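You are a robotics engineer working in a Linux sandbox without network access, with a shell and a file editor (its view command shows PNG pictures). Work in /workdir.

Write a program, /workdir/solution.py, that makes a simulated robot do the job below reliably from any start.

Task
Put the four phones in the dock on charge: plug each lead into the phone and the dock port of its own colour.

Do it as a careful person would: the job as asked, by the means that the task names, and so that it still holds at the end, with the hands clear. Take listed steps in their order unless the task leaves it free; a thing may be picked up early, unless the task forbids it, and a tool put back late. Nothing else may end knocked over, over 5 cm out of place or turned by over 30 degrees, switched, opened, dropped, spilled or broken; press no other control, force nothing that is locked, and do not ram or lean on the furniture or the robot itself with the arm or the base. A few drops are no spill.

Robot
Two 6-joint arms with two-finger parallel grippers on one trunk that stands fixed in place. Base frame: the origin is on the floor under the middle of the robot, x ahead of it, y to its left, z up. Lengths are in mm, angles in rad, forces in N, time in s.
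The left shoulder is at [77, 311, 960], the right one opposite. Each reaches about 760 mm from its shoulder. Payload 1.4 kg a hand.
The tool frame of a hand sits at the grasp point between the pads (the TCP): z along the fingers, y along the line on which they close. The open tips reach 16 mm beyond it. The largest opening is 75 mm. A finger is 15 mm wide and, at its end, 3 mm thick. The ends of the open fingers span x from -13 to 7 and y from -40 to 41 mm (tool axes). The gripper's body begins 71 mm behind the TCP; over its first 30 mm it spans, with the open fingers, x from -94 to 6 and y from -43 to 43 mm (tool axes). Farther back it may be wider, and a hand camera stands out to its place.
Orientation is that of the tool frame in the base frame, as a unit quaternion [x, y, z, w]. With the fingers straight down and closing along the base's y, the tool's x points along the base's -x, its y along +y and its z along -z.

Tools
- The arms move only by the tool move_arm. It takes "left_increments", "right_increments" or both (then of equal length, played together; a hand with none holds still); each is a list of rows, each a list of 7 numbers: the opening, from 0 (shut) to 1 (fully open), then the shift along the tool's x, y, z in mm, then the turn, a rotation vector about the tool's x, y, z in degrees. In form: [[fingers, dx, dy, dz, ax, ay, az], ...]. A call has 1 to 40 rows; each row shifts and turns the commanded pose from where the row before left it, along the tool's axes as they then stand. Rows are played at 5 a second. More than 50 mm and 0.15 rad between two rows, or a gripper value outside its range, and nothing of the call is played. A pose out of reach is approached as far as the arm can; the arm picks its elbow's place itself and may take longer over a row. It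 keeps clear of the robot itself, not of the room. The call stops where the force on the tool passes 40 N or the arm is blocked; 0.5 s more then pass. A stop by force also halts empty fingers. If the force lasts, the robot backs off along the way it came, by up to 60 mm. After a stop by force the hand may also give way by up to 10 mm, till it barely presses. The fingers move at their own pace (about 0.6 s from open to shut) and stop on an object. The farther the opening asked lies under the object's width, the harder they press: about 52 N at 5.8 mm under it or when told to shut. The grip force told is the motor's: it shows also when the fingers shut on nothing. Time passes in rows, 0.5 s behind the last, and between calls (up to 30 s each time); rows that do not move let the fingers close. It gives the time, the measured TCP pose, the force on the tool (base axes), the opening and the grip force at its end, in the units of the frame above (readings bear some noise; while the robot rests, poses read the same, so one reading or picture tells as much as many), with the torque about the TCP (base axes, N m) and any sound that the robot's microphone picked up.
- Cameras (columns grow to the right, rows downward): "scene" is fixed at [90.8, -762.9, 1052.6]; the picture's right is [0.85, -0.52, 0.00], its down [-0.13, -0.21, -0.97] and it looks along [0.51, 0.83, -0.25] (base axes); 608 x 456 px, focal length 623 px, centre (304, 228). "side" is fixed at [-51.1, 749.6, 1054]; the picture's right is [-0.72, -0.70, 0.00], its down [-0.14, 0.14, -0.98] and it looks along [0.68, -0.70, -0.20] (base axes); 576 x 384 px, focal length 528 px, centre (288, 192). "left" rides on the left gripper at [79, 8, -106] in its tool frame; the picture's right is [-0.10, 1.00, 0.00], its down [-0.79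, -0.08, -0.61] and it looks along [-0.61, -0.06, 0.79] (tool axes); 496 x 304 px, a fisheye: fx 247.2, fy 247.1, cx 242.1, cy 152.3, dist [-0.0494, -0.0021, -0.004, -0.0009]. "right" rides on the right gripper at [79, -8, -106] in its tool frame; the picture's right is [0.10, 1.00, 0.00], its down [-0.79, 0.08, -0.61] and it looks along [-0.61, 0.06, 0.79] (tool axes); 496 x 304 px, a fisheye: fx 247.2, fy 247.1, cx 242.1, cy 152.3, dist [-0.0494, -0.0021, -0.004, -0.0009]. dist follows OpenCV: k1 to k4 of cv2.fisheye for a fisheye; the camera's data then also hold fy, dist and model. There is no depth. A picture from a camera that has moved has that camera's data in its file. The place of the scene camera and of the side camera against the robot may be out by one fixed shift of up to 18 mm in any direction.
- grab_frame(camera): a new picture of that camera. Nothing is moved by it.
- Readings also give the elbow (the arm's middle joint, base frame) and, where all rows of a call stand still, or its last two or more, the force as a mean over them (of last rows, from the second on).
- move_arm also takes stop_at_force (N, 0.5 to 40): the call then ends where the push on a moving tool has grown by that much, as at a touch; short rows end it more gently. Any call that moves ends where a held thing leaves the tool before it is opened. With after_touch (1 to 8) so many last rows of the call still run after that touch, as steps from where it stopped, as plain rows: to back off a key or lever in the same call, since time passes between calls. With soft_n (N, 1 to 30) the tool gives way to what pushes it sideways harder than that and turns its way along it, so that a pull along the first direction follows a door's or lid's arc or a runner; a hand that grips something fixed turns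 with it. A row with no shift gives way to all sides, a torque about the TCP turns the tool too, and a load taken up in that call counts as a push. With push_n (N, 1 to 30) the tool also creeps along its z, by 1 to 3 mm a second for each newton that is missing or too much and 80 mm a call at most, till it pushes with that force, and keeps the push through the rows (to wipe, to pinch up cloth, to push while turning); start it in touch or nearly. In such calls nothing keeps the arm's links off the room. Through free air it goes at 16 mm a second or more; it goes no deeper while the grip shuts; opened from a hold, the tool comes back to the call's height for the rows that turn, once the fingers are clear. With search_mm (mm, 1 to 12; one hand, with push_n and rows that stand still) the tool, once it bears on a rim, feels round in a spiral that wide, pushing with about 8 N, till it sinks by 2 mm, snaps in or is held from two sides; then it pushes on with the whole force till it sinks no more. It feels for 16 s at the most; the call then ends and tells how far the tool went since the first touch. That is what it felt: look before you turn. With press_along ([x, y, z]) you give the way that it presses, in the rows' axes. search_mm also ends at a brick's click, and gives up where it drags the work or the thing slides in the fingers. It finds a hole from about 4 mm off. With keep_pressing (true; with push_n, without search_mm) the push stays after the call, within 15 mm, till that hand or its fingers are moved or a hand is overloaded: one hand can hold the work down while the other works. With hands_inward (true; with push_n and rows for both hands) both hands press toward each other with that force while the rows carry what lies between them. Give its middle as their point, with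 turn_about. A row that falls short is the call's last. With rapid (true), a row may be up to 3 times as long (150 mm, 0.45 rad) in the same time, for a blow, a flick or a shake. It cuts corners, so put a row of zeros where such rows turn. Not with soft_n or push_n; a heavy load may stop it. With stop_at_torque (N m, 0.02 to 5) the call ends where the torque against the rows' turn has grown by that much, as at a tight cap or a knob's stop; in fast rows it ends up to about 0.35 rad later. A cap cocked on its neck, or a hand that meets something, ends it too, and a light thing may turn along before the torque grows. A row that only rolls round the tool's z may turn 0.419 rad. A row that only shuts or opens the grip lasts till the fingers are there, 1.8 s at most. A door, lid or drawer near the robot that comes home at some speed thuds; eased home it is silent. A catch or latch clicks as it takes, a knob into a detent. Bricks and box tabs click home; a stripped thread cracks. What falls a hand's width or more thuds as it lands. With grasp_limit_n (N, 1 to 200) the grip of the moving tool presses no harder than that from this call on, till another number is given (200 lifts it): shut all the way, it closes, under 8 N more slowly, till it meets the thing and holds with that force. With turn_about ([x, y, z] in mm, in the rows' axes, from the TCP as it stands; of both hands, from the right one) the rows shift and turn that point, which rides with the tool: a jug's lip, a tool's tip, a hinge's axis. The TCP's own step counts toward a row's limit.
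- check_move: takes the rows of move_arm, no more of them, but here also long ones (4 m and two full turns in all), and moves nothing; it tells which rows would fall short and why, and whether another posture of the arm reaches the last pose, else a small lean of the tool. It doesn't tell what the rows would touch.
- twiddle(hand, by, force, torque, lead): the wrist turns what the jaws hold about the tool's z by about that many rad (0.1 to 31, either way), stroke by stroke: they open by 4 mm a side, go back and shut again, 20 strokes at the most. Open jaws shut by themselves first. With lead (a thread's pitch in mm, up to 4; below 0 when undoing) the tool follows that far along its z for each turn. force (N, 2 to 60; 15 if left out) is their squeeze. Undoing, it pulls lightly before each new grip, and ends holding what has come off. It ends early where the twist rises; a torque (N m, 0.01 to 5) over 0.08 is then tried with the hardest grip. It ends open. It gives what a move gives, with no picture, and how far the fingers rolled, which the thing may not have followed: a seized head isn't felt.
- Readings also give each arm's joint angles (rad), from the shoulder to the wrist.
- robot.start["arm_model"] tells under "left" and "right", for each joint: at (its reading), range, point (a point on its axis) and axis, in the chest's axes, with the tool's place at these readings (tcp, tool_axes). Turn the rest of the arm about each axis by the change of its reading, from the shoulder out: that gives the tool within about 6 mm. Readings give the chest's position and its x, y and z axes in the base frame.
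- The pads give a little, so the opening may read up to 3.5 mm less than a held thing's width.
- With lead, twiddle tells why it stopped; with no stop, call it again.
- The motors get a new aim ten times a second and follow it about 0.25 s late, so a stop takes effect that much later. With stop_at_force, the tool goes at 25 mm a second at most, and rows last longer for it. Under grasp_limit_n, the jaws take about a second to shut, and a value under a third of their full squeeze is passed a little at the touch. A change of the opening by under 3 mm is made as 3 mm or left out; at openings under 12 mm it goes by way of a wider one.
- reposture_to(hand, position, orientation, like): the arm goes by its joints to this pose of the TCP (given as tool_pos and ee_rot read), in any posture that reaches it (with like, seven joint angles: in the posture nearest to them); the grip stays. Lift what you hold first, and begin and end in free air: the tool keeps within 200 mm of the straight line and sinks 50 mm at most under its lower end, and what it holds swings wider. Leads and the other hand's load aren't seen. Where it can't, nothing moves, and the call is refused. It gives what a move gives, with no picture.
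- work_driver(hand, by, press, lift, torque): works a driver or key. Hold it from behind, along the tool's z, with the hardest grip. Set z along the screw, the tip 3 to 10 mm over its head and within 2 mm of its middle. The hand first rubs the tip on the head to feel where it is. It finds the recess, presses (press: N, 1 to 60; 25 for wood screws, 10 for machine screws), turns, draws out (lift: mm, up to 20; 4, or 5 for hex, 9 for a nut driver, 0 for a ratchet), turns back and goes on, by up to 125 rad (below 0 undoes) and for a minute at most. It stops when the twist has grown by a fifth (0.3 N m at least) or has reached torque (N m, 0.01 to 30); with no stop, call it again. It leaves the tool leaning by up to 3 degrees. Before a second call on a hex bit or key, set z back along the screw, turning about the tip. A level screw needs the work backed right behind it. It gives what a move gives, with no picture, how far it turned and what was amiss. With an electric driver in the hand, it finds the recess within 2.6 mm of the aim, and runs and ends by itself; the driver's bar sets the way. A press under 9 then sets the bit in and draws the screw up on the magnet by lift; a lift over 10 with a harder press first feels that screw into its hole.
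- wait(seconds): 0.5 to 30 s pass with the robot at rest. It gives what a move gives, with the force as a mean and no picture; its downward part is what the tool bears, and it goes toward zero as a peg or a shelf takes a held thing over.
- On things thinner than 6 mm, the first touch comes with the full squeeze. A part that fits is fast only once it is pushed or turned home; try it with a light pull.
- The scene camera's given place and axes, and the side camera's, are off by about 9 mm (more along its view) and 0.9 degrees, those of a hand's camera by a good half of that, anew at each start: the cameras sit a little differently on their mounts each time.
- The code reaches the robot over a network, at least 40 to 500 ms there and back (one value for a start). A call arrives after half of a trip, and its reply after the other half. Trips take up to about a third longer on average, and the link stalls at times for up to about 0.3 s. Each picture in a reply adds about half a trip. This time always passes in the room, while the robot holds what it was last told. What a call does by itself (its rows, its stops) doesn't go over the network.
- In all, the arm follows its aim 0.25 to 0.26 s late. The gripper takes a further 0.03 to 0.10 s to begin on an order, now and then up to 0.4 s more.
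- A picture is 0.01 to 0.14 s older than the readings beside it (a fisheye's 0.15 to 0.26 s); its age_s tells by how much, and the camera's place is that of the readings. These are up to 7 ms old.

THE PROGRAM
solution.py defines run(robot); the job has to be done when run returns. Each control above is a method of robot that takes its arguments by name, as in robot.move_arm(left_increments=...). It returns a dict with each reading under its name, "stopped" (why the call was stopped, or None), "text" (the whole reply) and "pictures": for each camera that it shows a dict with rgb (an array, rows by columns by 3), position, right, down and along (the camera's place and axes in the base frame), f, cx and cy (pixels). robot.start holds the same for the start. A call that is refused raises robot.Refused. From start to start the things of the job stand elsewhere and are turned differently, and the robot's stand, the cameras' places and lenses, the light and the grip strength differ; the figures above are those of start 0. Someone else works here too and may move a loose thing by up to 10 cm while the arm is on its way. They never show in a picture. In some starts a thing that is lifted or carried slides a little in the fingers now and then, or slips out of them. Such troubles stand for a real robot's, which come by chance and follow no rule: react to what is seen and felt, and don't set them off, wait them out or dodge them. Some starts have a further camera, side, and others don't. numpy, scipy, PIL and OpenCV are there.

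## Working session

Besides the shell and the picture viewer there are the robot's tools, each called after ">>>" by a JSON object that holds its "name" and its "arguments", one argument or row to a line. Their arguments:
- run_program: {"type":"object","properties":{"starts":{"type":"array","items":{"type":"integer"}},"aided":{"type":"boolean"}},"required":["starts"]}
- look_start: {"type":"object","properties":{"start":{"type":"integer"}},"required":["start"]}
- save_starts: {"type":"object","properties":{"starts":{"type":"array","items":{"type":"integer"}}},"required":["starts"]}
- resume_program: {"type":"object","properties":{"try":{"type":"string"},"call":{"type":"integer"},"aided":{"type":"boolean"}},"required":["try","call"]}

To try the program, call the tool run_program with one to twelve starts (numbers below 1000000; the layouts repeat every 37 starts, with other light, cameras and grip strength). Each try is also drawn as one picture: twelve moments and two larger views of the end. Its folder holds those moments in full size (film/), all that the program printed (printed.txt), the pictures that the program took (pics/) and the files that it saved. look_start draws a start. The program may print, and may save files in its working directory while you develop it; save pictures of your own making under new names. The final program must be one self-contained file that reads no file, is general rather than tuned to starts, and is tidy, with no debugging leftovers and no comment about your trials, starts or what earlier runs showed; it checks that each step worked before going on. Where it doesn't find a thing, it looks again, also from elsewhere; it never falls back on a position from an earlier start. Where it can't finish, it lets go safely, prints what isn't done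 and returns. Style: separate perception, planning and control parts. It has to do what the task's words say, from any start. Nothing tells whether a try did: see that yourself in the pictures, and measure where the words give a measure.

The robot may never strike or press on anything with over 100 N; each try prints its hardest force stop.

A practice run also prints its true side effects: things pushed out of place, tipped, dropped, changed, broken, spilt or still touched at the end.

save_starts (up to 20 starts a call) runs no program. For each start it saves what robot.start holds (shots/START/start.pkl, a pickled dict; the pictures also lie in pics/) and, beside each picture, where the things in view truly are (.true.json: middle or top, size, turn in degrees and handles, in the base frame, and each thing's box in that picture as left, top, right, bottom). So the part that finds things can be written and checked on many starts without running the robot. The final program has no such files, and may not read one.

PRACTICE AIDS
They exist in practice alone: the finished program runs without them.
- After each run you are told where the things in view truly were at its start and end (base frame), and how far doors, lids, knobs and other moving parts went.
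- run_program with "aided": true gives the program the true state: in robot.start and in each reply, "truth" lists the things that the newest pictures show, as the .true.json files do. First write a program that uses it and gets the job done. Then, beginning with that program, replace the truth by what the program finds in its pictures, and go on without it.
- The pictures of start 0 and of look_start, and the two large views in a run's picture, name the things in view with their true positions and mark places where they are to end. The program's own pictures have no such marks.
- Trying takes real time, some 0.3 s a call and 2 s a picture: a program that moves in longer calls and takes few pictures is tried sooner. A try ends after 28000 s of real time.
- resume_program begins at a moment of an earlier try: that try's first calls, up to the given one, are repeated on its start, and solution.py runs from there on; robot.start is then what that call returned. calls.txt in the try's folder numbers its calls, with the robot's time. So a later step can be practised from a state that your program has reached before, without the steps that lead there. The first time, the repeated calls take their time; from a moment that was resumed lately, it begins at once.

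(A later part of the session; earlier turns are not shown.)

```bash
cd /workdir; cat src/e_control.py
```

```text
# ======================================================================================
# Control
# ======================================================================================

HOLD_FORCE = 23.0
# Force and pitch of the pushes on a plug, one after another; the last ones rock a plug that jams.
STRAIGHT_PUSHES = ((6, 0), (10, 0), (13, 0), (15, 0), (17, 0), (19, 0), (21, 0))
ROCKING_PUSHES = ((20, 4), (20, -4), (22, 8), (22, -8), (23, 0))
# A tip that has not gone on into its port at this force stands on the rim.
ENTRY_FORCE = 17
# A hand that is seen this far beyond home has slid along the plug; one that is only felt so far beyond it drives the dock away.
SLIP_LIMIT, GIVE_LIMIT = 4.0, 12.0
AIM_OFFSETS = ((0, -0.3), (0, -1.5), (0, 1.2), (1.5, -0.3), (-1.5, -0.3))
# A hand that touches the bench lies about this much higher than the camera makes it.
TOUCH_HEIGHT = 1.0


class Arm:
    """One arm with its gripper and camera, moved by true hand poses in the dock frame."""

    def __init__(self, robot, side, dock):
        self.robot, self.side, self.dock = robot, side, dock
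        self.sign = 1 if side == "left" else -1
        self.chain = Chain(robot.start, side)
        self.calibration = Calibration(self.chain, level(0, 0, BENCH_HEIGHT))
        self.partner = self.sighting = self.load = self.braced = None
        self.opening = FULL_OPENING
        self.note(robot.start)
        self.command = self.read
        self.mount = self.given_mount = invert(self.read) @ Picture(robot.start["pictures"][side]).read_pose

    def note(self, reply):
        tool = frame(Rotation.from_quat(reply[self.side + "_ee_rot"]).as_matrix(), reply[self.side + "_tool_pos"])
        self.read = tool @ frame(origin=TIP_CORNER)
        self.angles = self.chain.inverse(self.read, np.array(reply[self.side + "_joint angles"])[Chain.JOINTS])[0]
        self.width = reply[self.side + "_gripper_width"]
        self.force = np.array(reply[self.side + "_force"])

    @property
    def hand(self):
        return self.calibration.hand(self.angles)

    @property
    def shoulder(self):
        return carry(invert(self.calibration.dock), self.chain.points[0])

    @property
    def camera(self):
        return self.hand @ self.mount

    def reading_for(self, hand):
        return self.chain.forward(self.calibration.angles(hand, self.angles)[0])[0]

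    def rows_through(self, readings, speed=None):
        """Rows that ease from pose to pose; without a speed, one long row for each."""
        rows, to_tool, angles = [], frame(origin=-TIP_CORNER), self.chain.inverse(self.command, self.angles)[0]
        for start, end in zip([self.command] + readings, readings):
            move = untwist(invert(start @ to_tool) @ end @ to_tool)
            before, angles = angles, self.chain.inverse(end, angles)[0]
            length = max(np.linalg.norm(move[:3]), 6 * np.linalg.norm(move[3:]), 300 * np.abs(angles - before).max())
            count = 1 + int(8 * length / speed) if speed else 1
            shift = move[:3]
            for share in np.diff(-np.cos(np.linspace(0, np.pi, count + 1)) / 2):
                rows.append([self.opening / FULL_OPENING, *(share * shift).tolist(), *(share * move[3:]).tolist()])
                shift = shift @ twist([0, 0, 0, *share * move[3:]])[:3, :3]
        return rows

    def play(self, readings, speed=60, rest=2):
        """Send the arm through poses as its motors read them, then let it come to rest."""
        rows = self.rows_through(readings, speed) + [[self.opening / FULL_OPENING] + [0.0] * 6] * rest
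        for first in range(0, len(rows), 40):
            before = self.read
            reply = self.robot.move_arm(**{self.side + "_increments": rows[first:first + 40]})
            self.note(reply)
            self.dock.hear(reply)
            moved = untwist(invert(before) @ self.read)
            self.calibration.travel(np.linalg.norm(moved[:3]) + 3 * np.linalg.norm(moved[3:]))
            if reply["stopped"]:
                self.partner.note(reply)
                self.partner.command = self.partner.read
            if reply["stopped"] or "out of reach" in reply["text"]:
                self.command = self.read
                raise Trouble(f"the {self.side} arm was held up")
        if readings:
            self.command = readings[-1]

    def move(self, *hands, speed=100):
        """Go through poses in free air; part of the lag that is left is allowed for from then on."""
        self.play([self.reading_for(hand) for hand in hands], speed, rest=4)
        self.command = shifted(self.command, (self.read[:3, 3] - self.command[:3, 3]) / 2)

    def rise(self):
        """Lift a low hand straight up, leaning it otherwise on the way if the arm needs that."""
        if self.hand[2, 3] < TRAVEL_HEIGHT - 10:
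            tops = [at_height(self.hand, TRAVEL_HEIGHT) @ twist([0, 0, 0, 0, turn, 0]) for turn in (0, 10, -10, 20, -20)]
            self.move(next((top for top in tops if self.can_reach(top)), tops[0]), speed=230)

    def fly(self, hand, opening):
        """Go up, across and down to a pose; the fingers open wide only well above the things."""
        if opening > self.opening + 10:
            self.rise()
        self.opening = opening
        self.move(*route(self.hand, hand), speed=230)

    def spans(self, hand):
        """Whether the joints get to a pose with the elbow still bent and none at its end."""
        angles, miss = self.calibration.angles(hand, self.angles)
        return miss < 0.5 and angles[2] > 0.3 and np.abs(angles[:, None] - self.chain.limits).min() > 0.06

    def can_reach(self, *hands):
        """Whether the arm gets through these poses without meeting the robot itself."""
        if not all(self.spans(hand) for hand in hands):
            return False
        rows = self.rows_through([self.reading_for(hand) for hand in hands])
        return "fall short" not in self.robot.check_move(**{self.side + "_increments": rows})["text"]

    def fly_near(self, hand):
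        """Go with open fingers to a high pose, or as near to it as the arm gets with ease."""
        self.rise()
        easy = (self.shoulder + (330, -self.sign * 40, 0) - hand[:3, 3]) * (1, 1, 0)
        for share, lean in sorted(itertools.product(np.arange(0, 1, 0.08), range(0, 31, 3)), key=lambda way: way[0] + way[1] / 40):
            nearer = shifted(hand, share * easy) @ twist([0, 0, 0, 0, -lean, 0])
            if self.spans(shifted(nearer, (20, 0, 0))) and self.can_reach(*route(self.hand, nearer)):
                return self.fly(nearer, FULL_OPENING)
        raise Trouble(f"the {self.side} arm has no way to go")

    def brace(self):
        """Before bearing on something, note the command and by how much the joints trail it."""
        self.braced = self.command, self.chain.inverse(self.command, self.angles)[0] - self.angles

    def press(self, hand, force, point=(0, 0, 0)):
        """Bear with a force at a point of the hand, which is to have this pose under it.

        The joints are springs: each is aimed on by its unloaded lag and by its share of the load.
        """
        force = self.calibration.dock[:3, :3] @ force
        load = self.chain.forward(self.angles)[1].T @ np.r_[force, np.cross(self.read[:3, :3] @ point, force)]
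        aim = self.calibration.angles(hand, self.angles)[0] + self.braced[1] + load / Chain.STIFFNESS
        self.play([self.chain.forward(aim)[0]])

    def ease_off(self, shift):
        """If the arm bears on something, take it back to where it was braced, and on by a shift."""
        if self.braced:
            command, self.braced = self.braced[0], None
            self.calibration.loosen_dock(1.5)
            self.play([shifted(command, self.calibration.dock[:3, :3] @ shift)], speed=50)

    def set_opening(self, opening):
        self.opening, self.load = opening, None
        self.play([], rest=3)

    def settle(self, hand, point=(0, 0, 0), tolerance=(1.0, 1.0, 1.0), tries=5):
        """Work off the joints' lag until a point of the hand is where this pose puts it, or meets something."""
        free = self.force
        for _ in range(tries):
            miss = carry(hand, point) - carry(self.hand, point)
            there = np.all(np.abs(miss) < tolerance) and np.linalg.norm(untwist(invert(hand) @ self.hand)[3:]) < 1.2
            if there or np.linalg.norm(self.force - free) > 14:
                return
            self.play([self.reading_for(hand) @ invert(self.read) @ self.command], rest=1)

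    def photograph(self):
        reply = self.robot.grab_frame(camera=self.side)
        self.dock.hear(reply)
        picture = Picture(reply["pictures"][self.side])
        picture.hide_fingers(invert(self.mount), self.width)
        if self.load is not None:
            picture.hide(carry(invert(self.mount), self.load))
        return picture

    def look(self, play=0.5):
        """Take a picture; if it shows the dock, learn from it where the hand is."""
        self.calibration.loosen(play)
        picture, hand = self.photograph(), self.hand
        self.sighting = fit_dock(picture, hand, self.mount, self.calibration.doubt(self.angles),
                                 self.dock.paints, self.dock.plug_boxes())
        if self.sighting:
            self.calibration.absorb(self.angles, hand @ twist(self.sighting.values), self.sighting.information)
        return picture


def locate_dock(arm):
    """Find the dock and where the camera sits on the hand, and calibrate the arm on both."""
    pictures = []
    for x, y, z, yaw, tilt in ((330, 90, 200, 0, 15), (330, -20, 220, 0, 20), (380, 120, 200, -10, 25), (300, 200, 240, -15, 10)):
        arm.calibration = Calibration(arm.chain, level(0, 0, BENCH_HEIGHT))
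        arm.fly_near(hand_pose((x, arm.sign * y, z), arm.sign * yaw, tilt))
        found = search_dock(arm.photograph(), arm.read @ arm.mount)
        if found is None:
            continue
        arm.calibration = Calibration(arm.chain, found[0])
        mount = None
        while mount is None and len(pictures) < 6:
            arm.fly_near(hand_pose((20 - 15 * len(pictures), arm.sign * (300 + 20 * len(pictures)), 130), 0, 0))
            pictures.append(arm.photograph())
            mount = find_camera_mount(pictures, arm.given_mount)
        if mount is None:
            break
        arm.mount, arm.dock.paints = mount, found[1]
        sightings = 0
        for x, y, z, yaw, tilt in ((-30, 100, 150, 0, 5), (-20, 30, 130, 0, 15), (-10, 60, 105, 20, 25), (-15, 190, 105, -25, 10)):
            arm.fly_near(hand_pose((x, arm.sign * y, z), arm.sign * yaw, tilt))
            arm.look()
            sightings += arm.sighting is not None
        if sightings >= 3 and arm.sighting:
            return
        pictures = pictures[-1:]
    raise Trouble(f"the {arm.side} camera did not find the dock")


def park(arm):
    """Take the load off the hand, lift it straight up and take it aside."""
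    arm.ease_off(2 * X_AXIS)
    aside = hand_pose((20, arm.sign * max(300, arm.sign * arm.shoulder[1]), 150), 0, 5)
    if apart(arm.hand, aside) > 20:
        arm.fly_near(aside)


def push_dock_back(arm, distance):
    """Slide the dock away from the robot by the middle of its front, pushing no harder than it takes."""
    touching = hand_pose((-12, 0, 25), 0, 30)
    before = shifted(touching, -8 * X_AXIS)
    if not arm.can_reach(*route(arm.hand, before)):
        raise Trouble("there is no room to push the dock back")
    arm.fly(at_height(before, 75), 0)
    sight_dock(arm)
    arm.move(before, speed=60)
    arm.brace()
    force, aim, pushed = 6 * X_AXIS, 3.0, 0.0
    while pushed < distance and force[0] < 30:
        arm.press(shifted(touching, aim * X_AXIS), force)
        pushed = max(0.0, arm.hand[0, 3] - touching[0, 3] - 3)
        step = np.clip(pushed + 3 - aim, 0, 3)
        aim += step
        # A hand that bears down on the dock would make it stick and then lurch.
        force = np.clip(force + (2.0 * (step < 1.5), 0, 0.6 * (arm.force[2] + 2)), 0, (30, 0, 16))
    arm.ease_off((pushed - 4) * X_AXIS)
    park(arm)


def touch_bench(arm, hand):
    """Lower the fingertips from a little above this pose till they stand lightly on the bench."""
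    above = shifted(hand, 6 * Z_AXIS)
    arm.move(above, speed=60)
    arm.settle(above)
    lag, free = invert(arm.read) @ arm.command, arm.force[2]
    for height in np.arange(2.0, -15, -2.0):
        before = arm.hand[2, 3]
        arm.play([arm.reading_for(shifted(hand, height * Z_AXIS)) @ lag], rest=1)
        behind, sunk, push = arm.hand[2, 3] - height, before - arm.hand[2, 3], arm.force[2] - free
        if (behind > 2.6 and sunk < 1.2) or (behind > 1 and push > 10):
            if push > 8:
                arm.play([arm.reading_for(at_height(hand, arm.hand[2, 3] - 0.5)) @ lag], rest=1)
            return
    raise Trouble("the fingers did not meet the bench")


def pick_up(arm, grip):
    """Take a lying plug from just above it. Returns its pose in the hand."""
    shape, paint, pose = grip.plug.shape, grip.plug.paint, grip.plug.pose
    stance = invert(flat(pose)) @ grip.hand
    hand = flat(pose) @ level(-2.5, 0, 0) @ stance
    for tries_left in (2, 1, 0):
        touch_bench(arm, hand)
        picture = arm.look()
        pose = at_height(pose, arm.hand[2, 3] - hand[2, 3] - TOUCH_HEIGHT + shape.height / 2)
        refined = refine_plug(picture, arm.camera, shape, paint, pose)
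        if refined is not None:
            pose = refined
        elif paint_shown(picture, arm.camera, shape, paint, pose) < 0.5:
            raise Trouble("the plug is not between the fingers")
        hand = flat(pose) @ stance
        miss = (arm.hand[:3, 3] - hand[:3, 3]) @ flat(pose)[:3, :3]
        if (abs(miss[0]) < 2 and abs(miss[1]) < 3) or not tries_left:
            break
        arm.move(shifted(arm.hand, 6 * Z_AXIS), speed=60)
    # The closing pads turn the plug in line with them and draw it to their middle.
    bench = flat(arm.hand, arm.hand[2, 3] - hand[2, 3] - TOUCH_HEIGHT) @ invert(flat(stance))
    held = invert(arm.hand) @ bench @ level(-miss[0], 0, shape.height / 2)
    close_on(arm, shape, held, play=1.8 if grip.kind == PLUG_IN else 6.0)
    return held


def close_on(arm, shape, held, play=1.8):
    """Shut the fingers on a plug; open them again unless they feel its width."""
    opening = arm.opening
    arm.set_opening(0)
    width = arm.width
    if abs(width - (shape.width - 1.2)) > play:
        arm.set_opening(opening)
        raise Trouble(f"the grip closed to {width:.1f} mm on the {shape.name} plug")
    arm.load = plug_hull(shape, held)


def pinch_cord(arm, grip):
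    """Take the cord of a lying plug from just above it."""
    site = flat(grip.hand)
    found = BenchMap(arm.look(), arm.camera, arm.dock.boxes(), site[:3, 3], 50).cord_near(grip.plug.paint, site)
    if found is None:
        raise Trouble("the cord is not where it was")
    hand = found @ invert(site) @ grip.hand
    if clearance(carry(hand, hand_hull(grip.opening)), arm.dock.boxes()) < 1:
        raise Trouble("the cord lies too near the dock")
    touch_bench(arm, hand)
    arm.set_opening(0)


def put_down(arm, way):
    """Set down what the fingers hold at the end of a way, and lift them clear of it."""
    try:
        arm.move(*way[:-1])
        touch_bench(arm, way[-1])
    finally:
        arm.set_opening(arm.width + 10)
        arm.move(shifted(arm.hand, HOVER_HEIGHT * Z_AXIS))


def rake(arm, way):
    """From just above the first pose of a way, draw the shut fingertips lightly over the bench."""
    arm.look()
    touch_bench(arm, way[0])
    lag, rise = invert(arm.read) @ arm.command, (arm.hand[2, 3] - way[0][2, 3]) * Z_AXIS
    arm.play([arm.reading_for(shifted(hand, rise)) @ lag for hand in way[1:]], speed=80)
    arm.move(shifted(arm.hand, HOVER_HEIGHT * Z_AXIS))


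def check_hold(arm, shape):
    if arm.width < shape.width - 4:
        raise Trouble("the plug slipped out of the fingers")


def sight_dock(arm):
    """A picture that shows the dock where it is expected."""
    for play in (0.5, 2.0):
        picture = arm.look(play)
        if arm.sighting:
            return picture
    raise Trouble("the dock is not where it was")


def examine_plug(arm, shape, paint, held, port):
    """The pose that a plug has in the hand now, after it was taken as held."""
    check_hold(arm, shape)
    now = find_held_plug(arm.look(), arm.mount, shape, paint, held)
    if now is None:
        raise Trouble("the plug does not show between the fingers")
    if np.linalg.norm(untwist(invert(held) @ now)[3:]) > 15 or not can_plug_in(arm, shape, now, port):
        raise Trouble("the plug has tipped in the fingers")
    arm.load = plug_hull(shape, now)
    return now


def hold_dock(arm, port_y):
    """Press the dock down with shut fingers, so that it stays put while a plug is pushed in."""
    hand = next((pose for pose in hold_poses(arm, port_y) if arm.can_reach(*route(arm.hand, pose))), None)
    if hand is None:
        raise Trouble("the other hand cannot reach the dock to hold it")
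    above = shifted(hand, 16 * Z_AXIS)
    arm.fly(above, 0)
    arm.look()
    arm.settle(above, tolerance=(3, 1, 3))
    arm.brace()
    for share in (0, 0.5, 1):
        arm.press(at_height(hand, min(RAIL_TOP, arm.hand[2, 3])), -share * HOLD_FORCE * Z_AXIS)
    if arm.force[2] < HOLD_FORCE / 3:
        raise Trouble("the holding hand does not bear on the dock")


def line_up(arm, shape, held, aim):
    """Bring the tip of the held plug onto the axis of a port, then just before it.

    Returns False if it meets the dock too early, as a plug does that has slid forward in the fingers.
    """
    gap = max(5.0, -carry(arm.hand @ held, shape.tip * X_AXIS)[0])
    arm.move(*(before_port(aim, shape, distance) @ invert(held) for distance in (gap, 5.0)), speed=60)
    sight_dock(arm)
    goal = before_port(aim, shape, 2.0) @ invert(held)
    for _ in range(6):
        arm.settle(goal, carry(held, shape.tip * X_AXIS), (1.0, 0.4, 0.4), tries=3)
        check_hold(arm, shape)
        sight_dock(arm)
        miss = untwist(invert(aim) @ arm.hand @ held @ level(shape.tip + 2.0, 0, 0))
        if np.all(np.abs(miss) < (1.5, 0.6, 0.7, 1.5, 1.5, 1.5)):
            break
    return miss[0] > -2


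def push_in(arm, shape, held, aim, pushes):
    """Creep along a port till the plug's tip meets something, push with growing force till it
    snaps home, then take the force off. Returns whether the tip went into the port."""
    tip, snaps = carry(held, shape.tip * X_AXIS), arm.dock.snaps

    def depth():
        return carry(invert(aim) @ arm.hand, tip)[0]

    def hand_for(goal, pitch=0):
        return aim @ twist([0, 0, 0, 0, pitch, 0]) @ level(goal - shape.tip, 0, 0) @ invert(held)

    for goal in depth() + np.arange(1.5, 7, 1.5):
        arm.brace()
        depths = [depth()]
        arm.settle(hand_for(goal), tip, (0.6, 0.4, 0.4), tries=2)
        if depth() < goal - 1 or depth() > 3:
            break
    calibration, entered, trim = copy.deepcopy(arm.calibration), depth() > 4, np.zeros(3)
    with contextlib.suppress(Trouble):
        for force, pitch in pushes:
            if pitch and depths[-1] > shape.tip - 0.7:
                break
            arm.press(hand_for(np.clip(depths[-1], 0, shape.tip) + 1.5, pitch), force * X_AXIS + trim, tip)
            if arm.dock.snaps > snaps:
                break
            arm.look(1.5)
            if arm.sighting or depth() > shape.tip + GIVE_LIMIT:
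                depths.append(depth())
                if depths[-1] > shape.tip + SLIP_LIMIT:
                    entered &= not arm.sighting
                    break
                entered |= depths[-1] > min(max(depths[1], 0) + 1.2, 4.5)
                if force >= ENTRY_FORCE and not entered:
                    break
            # Make up for what the felt push lacks; a hand that bears upwards would tip the plug and jam it.
            lacking = force * X_AXIS + arm.force @ arm.calibration.dock[:3, :3]
            trim = np.clip(trim + 0.6 * (lacking - np.clip(lacking, -1.5, 1.5)), (0, 0, -10), (9, 0, 0))
    if arm.dock.snaps > snaps:
        entered, depths[1:] = True, [shape.tip]
    arm.calibration = calibration
    # The joints' friction leaves the fingers a little high when the load comes off.
    arm.ease_off((depths[-1] - depths[0] if entered else -2, 0, -1))
    return entered


def insert(arm, shape, paint, held, port):
    """Plug the held plug in, trying again a little aside where it meets the rim."""
    plain_view = arm.hand
    for y, z in AIM_OFFSETS:
        aim = shifted(port, (0, y, z))
        now = examine_plug(arm, shape, paint, held, port)
        if not line_up(arm, shape, now, aim):
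            arm.move(before_port(aim, shape, 10) @ invert(now), plain_view, speed=60)
            break
        if push_in(arm, shape, now, aim, STRAIGHT_PUSHES + ROCKING_PUSHES):
            return
        arm.move(before_port(aim, shape, 5) @ invert(now), plain_view, speed=60)
        arm.settle(plain_view, tolerance=(3, 5, 3), tries=2)
    raise Trouble("the plug would not go in")


def grasp_in_port(arm, shape, pose):
    """Take hold of a plug that stands part way in its port. Returns its pose in the hand."""
    held = holding(shape, GRIP_TILTS[shape][-1])
    hand = pose @ invert(held)
    for height in (60, 14):
        arm.fly(shifted(hand, height * Z_AXIS), shape.width + 8)
        arm.look()
    sight_dock(arm)
    arm.move(hand, speed=60)
    arm.settle(hand)
    close_on(arm, shape, held)
    return held
```

```bash
cd /workdir; cat src/b_perception.py
```

```text
# ======================================================================================
# Perception
# ======================================================================================

# Spans of (log(R/G), log(B/G)) from glare to shade: the four colours, then grey, wood and other things around.
HUE_SPANS = np.array([[[0.17, -0.92], [0.2, -2.1]], [[0.22, 0.5], [0.55, 0.95]], [[-0.58, -0.36], [-1.2, -0.58]],
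                      [[0.48, -0.52], [0.72, -1.25]], [[0, 0], [0.17, -0.56]], [[-0.15, -0.5], [0, -0.6]],
                      [[-0.55, 0.08], [-0.4, 0.6]], [[0.55, 0], [1.5, 0]]], np.float32)
HUES = HUE_SPANS.mean(axis=1)
DARK = -1

# Points on the edges of a model, with the way out of its paint, the way along the edge and the
# index of the paint's colour (or DARK).
Outline = namedtuple("Outline", "points outward along paint")
Fit = namedtuple("Fit", "values pose information inliers share snugness")


def join(outlines):
    return Outline(*(np.concatenate(parts) for parts in zip(*outlines)))


def select(outline, keep):
    return Outline(*(part[keep] for part in outline))


def edge(start, end, places, outward, paint):
    start, end = np.asarray(start, float), np.asarray(end, float)
    count = len(places)
    return Outline(start + np.outer(places, end - start), np.tile(outward, (count, 1)).astype(float),
                   np.tile(unit(end - start), (count, 1)), np.full(count, paint))


def rectangle(middle, half_u, half_v, counts, paint, hole=False):
    """The outline of a painted rectangle, or of a rectangular hole in paint."""
    sides = []
    for across, along, count in ((half_v, half_u, counts[0]), (half_u, half_v, counts[1])):
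        places = np.linspace(0.14, 0.86, count) if count > 1 else [0.5]
        for side in (across, -across):
            sides.append(edge(middle + side - along, middle + side + along, places,
                              unit(-side if hole else side), paint))
    return join(sides)


def dock_outline(paints, eye, plug_boxes):
    """The coloured squares on the dock's front, the ports and the screens, as far as seen from eye."""
    front, top = [], []
    for slot, paint in enumerate(paints):
        port, phone_port = port_pose(slot, WIDE)[:3, 3], port_pose(slot, SLIM)[:3, 3]
        front += [rectangle(port - 0.8 * Z_AXIS, 15 * Y_AXIS, 14.65 * Z_AXIS, (8, 8), paint),
                  rectangle(port, 7.05 * Y_AXIS, 3.25 * Z_AXIS, (5, 1), paint, hole=True),
                  rectangle(phone_port, 5.5 * Y_AXIS, 2.2 * Z_AXIS, (4, 2), paint, hole=True)]
        screen = np.array([69.8, phone_port[1], DOCK_TOP])
        top.append(rectangle(screen, 63.7 * X_AXIS, 30.5 * Y_AXIS, (14, 6), paint, hole=True))
    outline = join([select(face, unit(eye - face.points) @ normal > 0.14)
                    for face, normal in ((join(front), -X_AXIS), (join(top), Z_AXIS))])
    return select(outline, in_sight(outline.points, eye, plug_boxes))


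def fingertip_outline(opening):
    """The fingertips as the hand's own camera sees them, in the hand frame."""
    parts = []
    for side in (1, -1):
        corners = np.array([[0, 5.6, -16], [0, 2.75, 0], [0, 0, 0], [-11, 0, -0.2], [-23, 0, -13.6]])
        corners[:, 1] = side * (corners[:, 1] + opening / 2)
        places = (np.linspace(0.05, 0.88, 8), (0.35, 0.5, 0.65), np.linspace(0.25, 0.9, 4), np.linspace(0.15, 0.95, 6))
        outwards = (side * Y_AXIS, Z_AXIS, -side * Y_AXIS, -side * Y_AXIS)
        parts += [edge(a, b, p, o, DARK) for a, b, p, o in zip(corners, corners[1:], places, outwards)]
    return join(parts)


def plug_outline(shape, paint, eye):
    """The silhouette of a plug's body from eye, less what its cord hides.

    The plug frame has its origin where the metal tip leaves the body, and x along the tip.
    """
    half = np.array([shape.length, shape.width, shape.height]) / 2 - PLUG_ROUNDING
    middle = np.array([-shape.length / 2, 0, 0])
    parts = []
    for axis, count in enumerate((7, 9, 4)):
        along = np.eye(3)[axis]
        for signs in itertools.product((1, -1), repeat=2):
            corner = np.insert(np.array(signs, float), axis, 0.0)
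            centre = middle + corner * half
            normal = unit(np.cross(along, eye - centre))
            normal *= np.sign(normal @ corner)
            if np.all(normal * corner >= 0):
                rim, reach = centre + PLUG_ROUNDING * normal, along * (half[axis] - 0.8)
                parts.append(edge(rim - reach, rim + reach, np.linspace(0, 1, count), normal, paint))
    outline = join(parts)
    cord = np.outer(-shape.length - np.arange(0, 22, 2.0), X_AXIS) - eye
    sights = unit(outline.points - eye)
    misses = np.linalg.norm(np.cross(sights[:, None], cord[None]), axis=2)
    return select(outline, (misses > np.interp(np.arange(11), (0, 5), (4.2, 3.3))).all(axis=1))


class Picture:
    """A picture of a hand camera, with its lens and a map of how like each colour it is."""

    def __init__(self, data):
        self.rgb = data["rgb"].astype(np.float32)
        self.focal = np.array([data["f"], data.get("fy", data["f"])])
        self.centre = np.array([data["cx"], data["cy"]])
        self.lens = np.r_[np.array(data["dist"])[::-1], 1.0]
        self.read_pose = frame(rotation_of([data["right"], data["down"], data["along"]]), data["position"])
        smooth = cv2.GaussianBlur(self.rgb, (0, 0), 0.7) + 3
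        self.hue = np.log(smooth[..., [0, 2]] / smooth[..., 1:2])
        offset, span = self.hue[:, :, None] - HUE_SPANS[:, 0], HUE_SPANS[:, 1] - HUE_SPANS[:, 0]
        offset -= np.clip((offset * span).sum(axis=-1) / (span ** 2).sum(axis=-1), 0, 1)[..., None] * span
        distance = (offset ** 2).sum(axis=-1) / (2 * 0.14 ** 2)
        weight = np.exp(distance.min(axis=-1, keepdims=True) - distance)
        self.brightness = smooth.max(axis=-1)
        lit = (cv2.GaussianBlur(self.brightness, (0, 0), 1.5) > 12).astype(np.float32)
        self.visible = cv2.erode(lit, np.ones((7, 7), np.uint8), borderValue=0)
        self.likeness = (weight / weight.sum(axis=-1, keepdims=True))[..., :4] * lit[..., None]

    def project(self, points):
        radius = np.hypot(points[..., 0], points[..., 1]) + 1e-9
        angle = np.arctan2(radius, points[..., 2])
        bent = np.where(angle < 1.45, angle * np.polyval(self.lens, angle ** 2), 9.0)
        return points[..., :2] * (bent / radius)[..., None] * self.focal + self.centre

    @staticmethod
    def sample(image, pixels):
        flat = pixels.reshape(-1, 2).astype(np.float32)
        grid = np.vstack([flat, np.zeros((-len(flat) % 512, 2), np.float32)]).reshape(-1, 512, 2)
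        values = cv2.remap(image, grid, None, cv2.INTER_LINEAR).reshape(-1, *image.shape[2:])
        return values[:len(flat)].reshape(pixels.shape[:-1] + image.shape[2:])

    def hide(self, points):
        """Take what a body with these corners covers out of the visible part."""
        hull = cv2.convexHull(np.rint(self.project(points)).astype(np.int32))
        cv2.fillConvexPoly(self.visible, hull, 0.0)
        cv2.polylines(self.visible, [hull], True, 0.0, 3)

    def hide_fingers(self, hand_in_camera, opening):
        for side in (1, -1):
            rings = [[[x, side * (opening / 2 + y), z] for x, y in ((0, 0), (0, thick), (far, 0), (far / 2, thick))]
                     for z, far, thick in FINGER_SECTIONS]
            for low, high in zip(rings, rings[1:]):
                self.hide(carry(hand_in_camera, low + high))


def find_edges(picture, pose, outline, reach, masked, on_bench):
    """Search across each point of an outline for its edge, up to reach pixels either way.

    Returns the places found, the directions of search and which of them can be trusted.
    """
    pixels = picture.project(carry(pose, outline.points))
    along = unit(picture.project(carry(pose, outline.points + outline.along)) - pixels)
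    across = np.c_[along[:, 1], -along[:, 0]]
    scale = ((picture.project(carry(pose, outline.points + outline.outward)) - pixels) * across).sum(axis=1)
    across *= np.sign(scale)[:, None]
    steps = np.arange(-reach - 3, reach + 3.01, 0.5)
    line = pixels[:, None] + steps[:, None] * across[:, None]
    rgb = sum(picture.sample(picture.rgb, line + 0.8 * k * along[:, None]) for k in (-1, 0, 1)) / 3
    change = 2 * gaussian_filter1d(rgb, 1.2, axis=1, order=1)
    contrast = np.linalg.norm(change - 0.6 * change.mean(axis=2, keepdims=True), axis=2)
    inner, outer = slice(2, -10), slice(10, -2)
    if DARK in outline.paint:
        light = rgb.max(axis=2)
        fitting = 1.0 * (light[:, outer] > 1.4 * light[:, inner]) * (light[:, inner] < 110)
    else:
        likeness = np.take_along_axis(picture.sample(picture.likeness, line), outline.paint[:, None, None], 2)[..., 0]
        colour = np.linalg.norm(rgb - rgb.mean(axis=2, keepdims=True), axis=2) * likeness
        fitting = np.where((likeness[:, inner] > 0.3) & (colour[:, outer] < 0.6 * colour[:, inner]), 1.0, 0.25 * (reach <= 2))
        if on_bench:
            hue = picture.sample(picture.hue, line)
            gain = ((hue[:, inner] - hue[:, outer]) * unit(HUES[outline.paint, None] - hue[:, outer])).sum(axis=2)
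            plain = picture.sample(picture.likeness, line)[:, outer].sum(axis=2) < 0.3
            fitting = np.maximum(fitting, plain * np.clip((gain - 0.06) / 0.25, 0, 1))
    fitting *= (contrast[:, 6:-6] >= contrast[:, 5:-7]) & (contrast[:, 6:-6] > contrast[:, 7:-5])
    score = fitting * contrast[:, 6:-6] * np.exp(-0.5 * (steps[6:-6] / (0.8 * reach)) ** 2)
    rows, best = np.arange(len(pixels)), score.argmax(axis=1) + 6
    before, peak, after = contrast[rows, best - 1], contrast[rows, best], contrast[rows, best + 1]
    offset = steps[best] + 0.25 * np.clip((before - after) / np.minimum(before - 2 * peak + after, -1e-6), -2, 2)
    seen = np.abs(scale) > 0.25
    if masked:
        seen &= picture.sample(picture.visible, pixels) > 0.99
    return pixels + offset[:, None] * across, across, seen & (score.max(axis=1) > 1.2), seen


def fit_outline(picture, outline, place, spread, start=None, reaches=(3, 2, 1.5), masked=True):
    """Fit a model's edges to a picture.

    place(values) is the model's pose in the camera, and the values are expected to be zero
    within spread. outline is an Outline, or a function of the camera's place in the model.
    """
    spread = np.asarray(spread, float)
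    values = np.zeros(len(spread)) if start is None else np.array(start, float)
    for reach in reaches:
        pose = place(values)
        edges = outline(invert(pose)[:3, 3]) if callable(outline) else outline
        found, across, good, seen = find_edges(picture, pose, edges, reach, masked, callable(outline))
        points, found, across = edges.points[good], found[good], across[good]
        noise = max(0.4, reach / 4)

        def misfit(trial):
            return ((picture.project(carry(place(trial), points)) - found) * across).sum(axis=1) / noise

        for _ in range(4):
            error = misfit(values)
            slopes = np.stack([(misfit(values + 0.01 * step) - error) / 0.01 for step in np.eye(len(values))], axis=1)
            weighted = slopes.T / (1 + error ** 2)
            information = weighted @ slopes / 2
            values -= np.linalg.solve(information + np.diag(spread ** -2), weighted @ error / 2 + values / spread ** 2)
    errors, count = np.abs(misfit(values)) * noise, max(1, seen.sum())
    inliers = int((errors < 0.7).sum())
    return Fit(values, place(values), information, inliers, inliers / count, np.exp(-2 * errors ** 2).sum() / count)


def find_camera_mount(pictures, given_mount):
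    """Where the camera truly sits on the hand, from pictures of the wide open fingers."""
    outline = fingertip_outline(FULL_OPENING)
    lateral = np.arange(-15, 15.1, 1.5)
    shifts = np.array(list(itertools.product(lateral, lateral, np.arange(-27, 27.1, 3))))
    to_camera = invert(given_mount)
    rim = carry(to_camera, outline.points)[None] - shifts[:, None]
    outward = 1.3 * outline.outward @ to_camera[:3, :3].T
    lens = pictures[0]
    inside, outside = lens.project(rim - outward), lens.project(rim + outward)
    score = 0
    for picture in pictures:
        light = np.log(picture.brightness + 10)
        score = score + np.clip(picture.sample(light, outside) - picture.sample(light, inside), -0.3, 0.7).sum(axis=1)
    start = np.r_[shifts[score.argmax()], 0, 0, 0]
    fits = [fit_outline(picture, outline, lambda v: invert(given_mount @ twist(v)), [8, 8, 15, 0.4, 0.4, 0.4],
                        start, masked=False) for picture in pictures]
    best = max(fit.share for fit in fits)
    good = [fit.values for fit in fits if fit.share > 0.8 * best]
    return given_mount @ twist(np.median(good, axis=0)) if best > 0.8 else None


def dock_marks():
    """Points that show the colour of a slot (positive weight) or must not: x, y, z, slot, weight."""
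    marks = []
    for slot, (port_y, phone_y) in enumerate(zip(DOCK_PORTS_Y, PHONE_PORTS_Y)):
        marks += [(0, port_y + y, DOCK_PORT_Z + z, slot, 1.0) for y in (-10, 10) for z in (-9, 8)]
        marks += [(0, port_y + y, DOCK_PORT_Z + z, slot, -0.7) for y, z in ((-24, 0), (24, 0), (0, -23))]
        marks += [(0, phone_y + y, PHONE_PORT_Z + 1, slot, 1.0) for y in (-26, -14, 14, 26)]
        marks += [(x, phone_y + y, DOCK_TOP - 1, slot, 0.7) for x in (20, 55, 90, 125) for y in (-33.5, 33.5)]
        marks += [(x, phone_y + y, DOCK_TOP, slot, -0.7) for x in (22, 110) for y in (-16, 16)]
    return np.array(marks, float)


def score_dock_poses(picture, poses, blur):
    """For each pose of the dock in the camera, how well each slot shows each colour."""
    marks = dock_marks()
    points = np.einsum("kij,nj->kni", poses[:, :3, :3], marks[:, :3]) + poses[:, None, :3, 3]
    shown = picture.sample(cv2.GaussianBlur(picture.likeness, (0, 0), blur), picture.project(points))
    return (shown * marks[:, 4, None].astype(np.float32)).reshape(len(poses), 4, -1, 4).sum(axis=2)


def search_dock(picture, camera):
    """Search the bench for the dock. Returns its pose in camera's frame of reference and the
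    colours of its slots from left to right, or None."""
    orders = np.array(list(itertools.permutations(range(4))))
    to_camera = invert(camera)
    best, spans = np.array([470.0, 0.0, BENCH_HEIGHT, 0.0]), ((220, 7), (330, 7), (0, 1), (24, 6))
    for blur in (3.0, 1.5, 0.8):
        grid = best + np.array(list(itertools.product(*(np.arange(-s, s + 0.1, step) for s, step in spans))))
        turns = Rotation.from_rotvec(np.outer(grid[:, 3], Z_AXIS), degrees=True).as_matrix()
        poses = np.tile(np.eye(4), (len(grid), 1, 1))
        poses[:, :3, :3], poses[:, :3, 3] = turns, grid[:, :3]
        shown = np.concatenate([score_dock_poses(picture, to_camera @ part, blur)
                                for part in np.array_split(poses, 1 + len(poses) // 4000)])
        totals = shown[:, np.arange(4), orders].sum(axis=2)
        index, order = np.unravel_index(totals.argmax(), totals.shape)
        best, spans = grid[index], ((18, 3), (18, 3), (18, 6), (6, 1.5))
    if totals.max() < 14 or np.sort(shown[index, np.arange(4), orders[order]])[1] < 1.5:
        return None
    return level(*best), tuple(orders[order])


def fit_dock(picture, hand, mount, doubt, paints, plug_boxes):
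    """Fit the dock's edges; the values are the correction of the expected hand pose, whose
    covariance is doubt."""
    outline = dock_outline(paints, (hand @ mount)[:3, 3], plug_boxes)
    if len(outline.points) < 30:
        return None
    spread = 2 * np.sqrt(np.diag(doubt)) + 0.3

    def place(values):
        return invert(hand @ twist(values) @ mount)

    fit = fit_outline(picture, outline, place, spread)
    start, scatter = np.zeros(6), np.linalg.cholesky(doubt + 1e-4 * np.eye(6))
    if fit.share < 0.75:
        random = np.random.default_rng(0)
        for size, blur in ((1.3, 3.0), (0.5, 1.5), (0.2, 0.8)):
            trials = start + size * random.normal(size=(1500, 6)) @ scatter.T
            shown = score_dock_poses(picture, np.array([place(trial) for trial in trials]), blur)
            start = trials[shown[:, np.arange(4), paints].sum(axis=1).argmax()]
        fit = max(fit, fit_outline(picture, outline, place, spread, start, (5, 3, 2, 1.5)), key=lambda f: f.inliers)
    return fit if fit.share > 0.58 and fit.inliers > 35 else None


def fit_plug(picture, camera, shape, paint, pose, spread, reaches=(3, 2, 1.5), with_front=True):
    """Fit a plug's silhouette near an expected pose. Returns the fit and the pose found."""
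    centre = frame(origin=(-shape.length / 2, 0, 0))

    def outline(eye):
        edges = plug_outline(shape, paint, eye)
        return select(edges, with_front | (edges.points[:, 0] < -3))

    fit = fit_outline(picture, outline, lambda v: invert(camera) @ pose @ centre @ twist(v) @ invert(centre),
                      spread, reaches=reaches)
    return fit, camera @ fit.pose


class BenchMap:
    """A picture's colours laid out on the bench at the height of a lying plug, 1 mm a cell.

    What the fingers or the given boxes hide is left out.
    """

    def __init__(self, picture, camera, boxes, middle, radius):
        self.corner = np.asarray(middle[:2], float) - radius
        x, y = np.meshgrid(*(self.corner[:, None] + np.arange(2 * radius + 1)))
        cells, eye = np.dstack([x, y, np.full_like(x, 4.5)]), camera[:3, 3]
        pixels = picture.project(carry(invert(camera), cells))
        seen = (picture.sample(picture.visible, pixels) > 0.99) & (np.hypot(x - eye[0], y - eye[1]) < 2.2 * eye[2])
        self.seen = (seen & in_sight(cells, eye, boxes)).astype(np.float32)
        self.likeness = picture.sample(picture.likeness, pixels) * self.seen[..., None]

    def at(self, points):
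        return Picture.sample(self.likeness, np.asarray(points)[..., :2] - self.corner)

    def share_seen(self, points):
        return Picture.sample(self.seen, np.asarray(points)[..., :2] - self.corner).mean()

    def is_bare(self, paint, place):
        """Whether the bench shows about a place, but no plug of this colour."""
        disc = [place[:2] + (x, y) for x in range(-12, 13, 2) for y in range(-12, 13, 2) if np.hypot(x, y) <= 12]
        seen = self.share_seen(disc)
        return seen > 0.5 and self.at(disc)[:, paint].mean() < 0.25 * seen

    def plug_candidates(self, paint, count):
        """The most plug-like places of a colour: the body's middle and its yaw."""
        x, y = np.meshgrid(*[np.arange(-24, 25.0)] * 2)
        yaws = np.arange(-180, 180, 7.5)
        image = np.ascontiguousarray(self.likeness[..., paint])
        scores = []
        for yaw in np.radians(yaws):
            along, across = x * np.cos(yaw) + y * np.sin(yaw), y * np.cos(yaw) - x * np.sin(yaw)
            body = (np.abs(along) < 11) & (np.abs(across) < 5.5)
            neck = (np.abs(along + 18) < 4) & (np.abs(across) < 2)
            shoulders = (np.abs(along + 19) < 3) & (np.abs(np.abs(across) - 6) < 1.5)
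            ahead = (np.abs(along - 19.5) < 2.5) & (np.abs(across) < 7)
            sides = []
            for side in (1, -1):
                flank = (np.abs(along) < 12) & (np.abs(across - 11.5 * side) < 2)
                parts = (1, body), (0.4, neck), (-0.3, shoulders), (-0.7, flank), (-0.5, ahead)
                kernel = sum(weight * part / part.sum() for weight, part in parts).astype(np.float32)
                sides.append(cv2.filter2D(image, -1, kernel, borderType=cv2.BORDER_CONSTANT))
            # The lead's other plug may lie against one side.
            scores.append(0.7 * np.maximum(*sides) + 0.3 * np.minimum(*sides))
        score = np.max(scores, axis=0)
        peaks = np.argwhere((score == maximum_filter(score, 15)) & (score > 0.55))
        peaks = sorted(peaks, key=lambda peak: -score[tuple(peak)])[:count]
        return [(self.corner + (column, row), yaws[np.argmax([s[row, column] for s in scores])]) for row, column in peaks]

    def follow_cord(self, paint, plug, shape):
        """Poses along the cord from a plug's rear, 5 mm apart, each with x towards the plug."""
        bends = np.array([0, -5, 5, -10, 10, -18, 18, -28, 28])
        point, yaw, sites = carry(plug, [-shape.length - 8, 0, 0])[:2], heading(plug), []
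        for _ in range(36):
            ways = -np.c_[np.cos(np.radians(yaw + bends)), np.sin(np.radians(yaw + bends))]
            shown = np.sqrt(self.at(point + ways[:, None] * np.arange(3, 16, 2)[:, None])[..., paint]).mean(axis=1)
            best = np.argmax(shown - 0.002 * np.abs(bends))
            point, yaw = point + 5 * ways[best], yaw + bends[best]
            sites.append(level(*point, 0, yaw))
        return sites

    def cord_near(self, paint, site):
        """The pose of the cord next to an expected one, or None."""
        trials = [site @ level(0, y, 0, yaw) for y in np.arange(-16, 16.1, 1) for yaw in np.arange(-30, 31, 5)]
        strips = np.array([[[x, y, 0] for x in range(-12, 13, 2)] for y in (0, -1, 1, -6, 6)])
        scores = [self.at(carry(trial, strips))[..., paint].mean(axis=1) @ (0.4, 0.3, 0.3, -0.5, -0.5) for trial in trials]
        return trials[np.argmax(scores)] if max(scores) > 0.25 else None


# A plug seen lying on the bench: how well it fitted, from how far, and the map that it was found on.
Lying = namedtuple("Lying", "shape paint pose quality distance bench")


def middle_of(plug):
    return carry(plug.pose, -plug.shape.length / 2 * X_AXIS)


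def coincide(plug, other):
    """Whether two sightings are of the same body."""
    return np.linalg.norm((middle_of(plug) - middle_of(other))[:2]) < 12


def best_reading(sightings, worth):
    """The sightings, one of each shape at the most, that are worth most together."""
    pairs = [pair for pair in itertools.combinations(sightings, 2) if pair[0].shape is not pair[1].shape and not coincide(*pair)]
    return list(max([(), *zip(sightings), *pairs], key=lambda plugs: sum(map(worth, plugs))))


def find_plugs(picture, camera, bench, paint, shapes):
    """The plugs of one lead that a picture shows lying on the bench."""
    found = []
    for place, yaw in bench.plug_candidates(paint, 4):
        for shape in shapes:
            pose = level(*place, shape.height / 2, yaw) @ level(shape.length / 2, 0, 0)
            fit, pose = fit_plug(picture, camera, shape, paint, pose, [8, 8, 1.5, 2, 2, 15], (5, 3, 2, 1.5))
            rim = carry(pose, [[x, y, 0] for x in (-shape.length - 3, 2) for y in (-3, 3)])
            neck = bench.at(carry(pose, [[-shape.length - 4, 0, 0]]))[0, paint]
            tip = picture.sample(picture.likeness, picture.project(carry(fit.pose, [[3.5, 0, shape.height / 2]])))[0, paint]
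            if fit.share > 0.5 and fit.inliers >= 10 and bench.share_seen(rim) > 0.7 and neck > 0.3:
                quality = fit.snugness - abs(fit.values[2]) / 20 - 0.4 * tip
                found.append(Lying(shape, paint, pose, quality, apart(camera, pose), bench))
    return best_reading(found, lambda plug: plug.quality - 0.37)


def merge_sightings(old, new, bench):
    """Of two sightings of one body the newer is kept, unless it is from much farther away. An
    old one is also dropped where a new map shows the bench bare."""
    old = [plug for plug in old if not bench.is_bare(plug.paint, middle_of(plug))
           and not any(coincide(plug, other) and other.distance < plug.distance + 40 for other in new)]
    return old + [plug for plug in new if not any(coincide(plug, other) for other in old)]


def refine_plug(picture, camera, shape, paint, pose):
    """The pose of a plug that lies at a known height near an expected one, or None."""
    fits = [fit_plug(picture, camera, shape, paint, pose @ level(x, y, 0), [4, 4, 0.3, 1, 1, 4], (5, 3, 2, 1.5))
            for x, y in ((0, 0), (-7, 0), (7, 0), (0, 5), (0, -5), (-7, 5), (-7, -5))]
    fit, pose = max(fits, key=lambda entry: entry[0].inliers)
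    return pose if fit.share > 0.45 and fit.inliers >= 10 else None


def paint_shown(picture, camera, shape, paint, pose):
    """How much of its colour shows on the rear half of a plug that is expected to have this pose."""
    rear = [[x - shape.length, y, shape.height / 2] for x in (1.5, 5, 9) for y in (-3.5, 0, 3.5)]
    return picture.sample(picture.likeness, picture.project(carry(invert(camera) @ pose, rear)))[:, paint].mean()


def find_held_plug(picture, mount, shape, paint, held):
    """The pose of a plug between the pads (in the hand frame), or None if it does not show.

    It was taken as held, but may have slid or tipped since. That shows in three edges: its tint
    begins at the bottom of its rear and ends at the front of its top, and the light changes
    between these two faces.
    """
    eye = carry(invert(held), mount[:3, 3])
    pivot = frame(origin=(13 - shape.length, 0, 0))
    across = unit(np.cross(Y_AXIS, eye - pivot[:3, 3]))
    offsets = np.arange(-9, 9.01, 0.1)
    tint, top = picture.hue @ unit(HUES[paint]).astype(np.float32), shape.height / 2 - 0.3
    corners = np.array([[0.3 - shape.length, 0, -top], [0.3 - shape.length, 0, top], [-1.4, 0, top]])

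    def step_in(image, corner, shares):
        line = corner + np.outer(shares, shape.width * Y_AXIS)
        pixels = picture.project(carry(invert(mount) @ held, line + offsets[:, None, None] * across))
        return 10 * gaussian_filter1d(picture.sample(image, pixels).mean(axis=1), 4, order=1)

    flanks, middle = np.array([-0.38, -0.32, -0.26, 0.26, 0.32, 0.38]), np.linspace(-0.33, 0.33, 9)
    steps = (np.minimum(step_in(tint, corners[0], flanks), 0.3),
             np.minimum(np.abs(step_in(np.log(picture.brightness + 5), corners[1], flanks)), 0.25),
             -2 * step_in(tint, corners[2], middle))
    best = (0, None, None)
    for pitch in np.arange(-30, 30.1, 0.5):
        tipped = pivot @ twist([0, 0, 0, 0, pitch, 0]) @ invert(pivot)
        bottom, rear, front = (np.interp(offsets + moved, offsets, step) for moved, step in zip((carry(tipped, corners) - corners) @ across, steps))
        likely = 0.3 * np.exp(-(pitch / 5) ** 2 - (offsets / 1.5) ** 2) - (pitch / 50) ** 2
        score = (bottom + rear + front + likely) * (front > 0.2)
        if score.max() > best[0]:
            best = score.max(), pitch, offsets[score.argmax()] + (carry(tipped, corners[2]) - corners[2]) @ across
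    if best[1] is None:
        return None
    tipped = pivot @ twist([0, 0, 0, 0, best[1] * np.clip(abs(best[1]) / 3 - 1, 0, 1), 0]) @ invert(pivot)
    return held @ shifted(tipped, (best[2] - (carry(tipped, corners[2]) - corners[2]) @ across) * across)


def find_seated_plug(picture, camera, shape, paint, port):
    """How far a plug stands out of its port, or None if it does not show there.

    Its front is left out of the fit, since the port around it has the same colour. Its cord may turn it a little.
    """
    fits = [fit_plug(picture, camera, shape, paint, port @ level(-out, 0, 0, yaw), [4, 0.4, 0.3, 0.4, 1, 0.7], with_front=False)
            for yaw in (0, 3, -3, 6, -6) for out in (0, shape.tip / 2, shape.tip)]
    fit, pose = max(fits, key=lambda entry: entry[0].inliers)
    if fit.share < 0.45 or fit.inliers < 9 or paint_shown(picture, camera, shape, paint, pose) < 0.5:
        return None
    return port[0, 3] - pose[0, 3]
```

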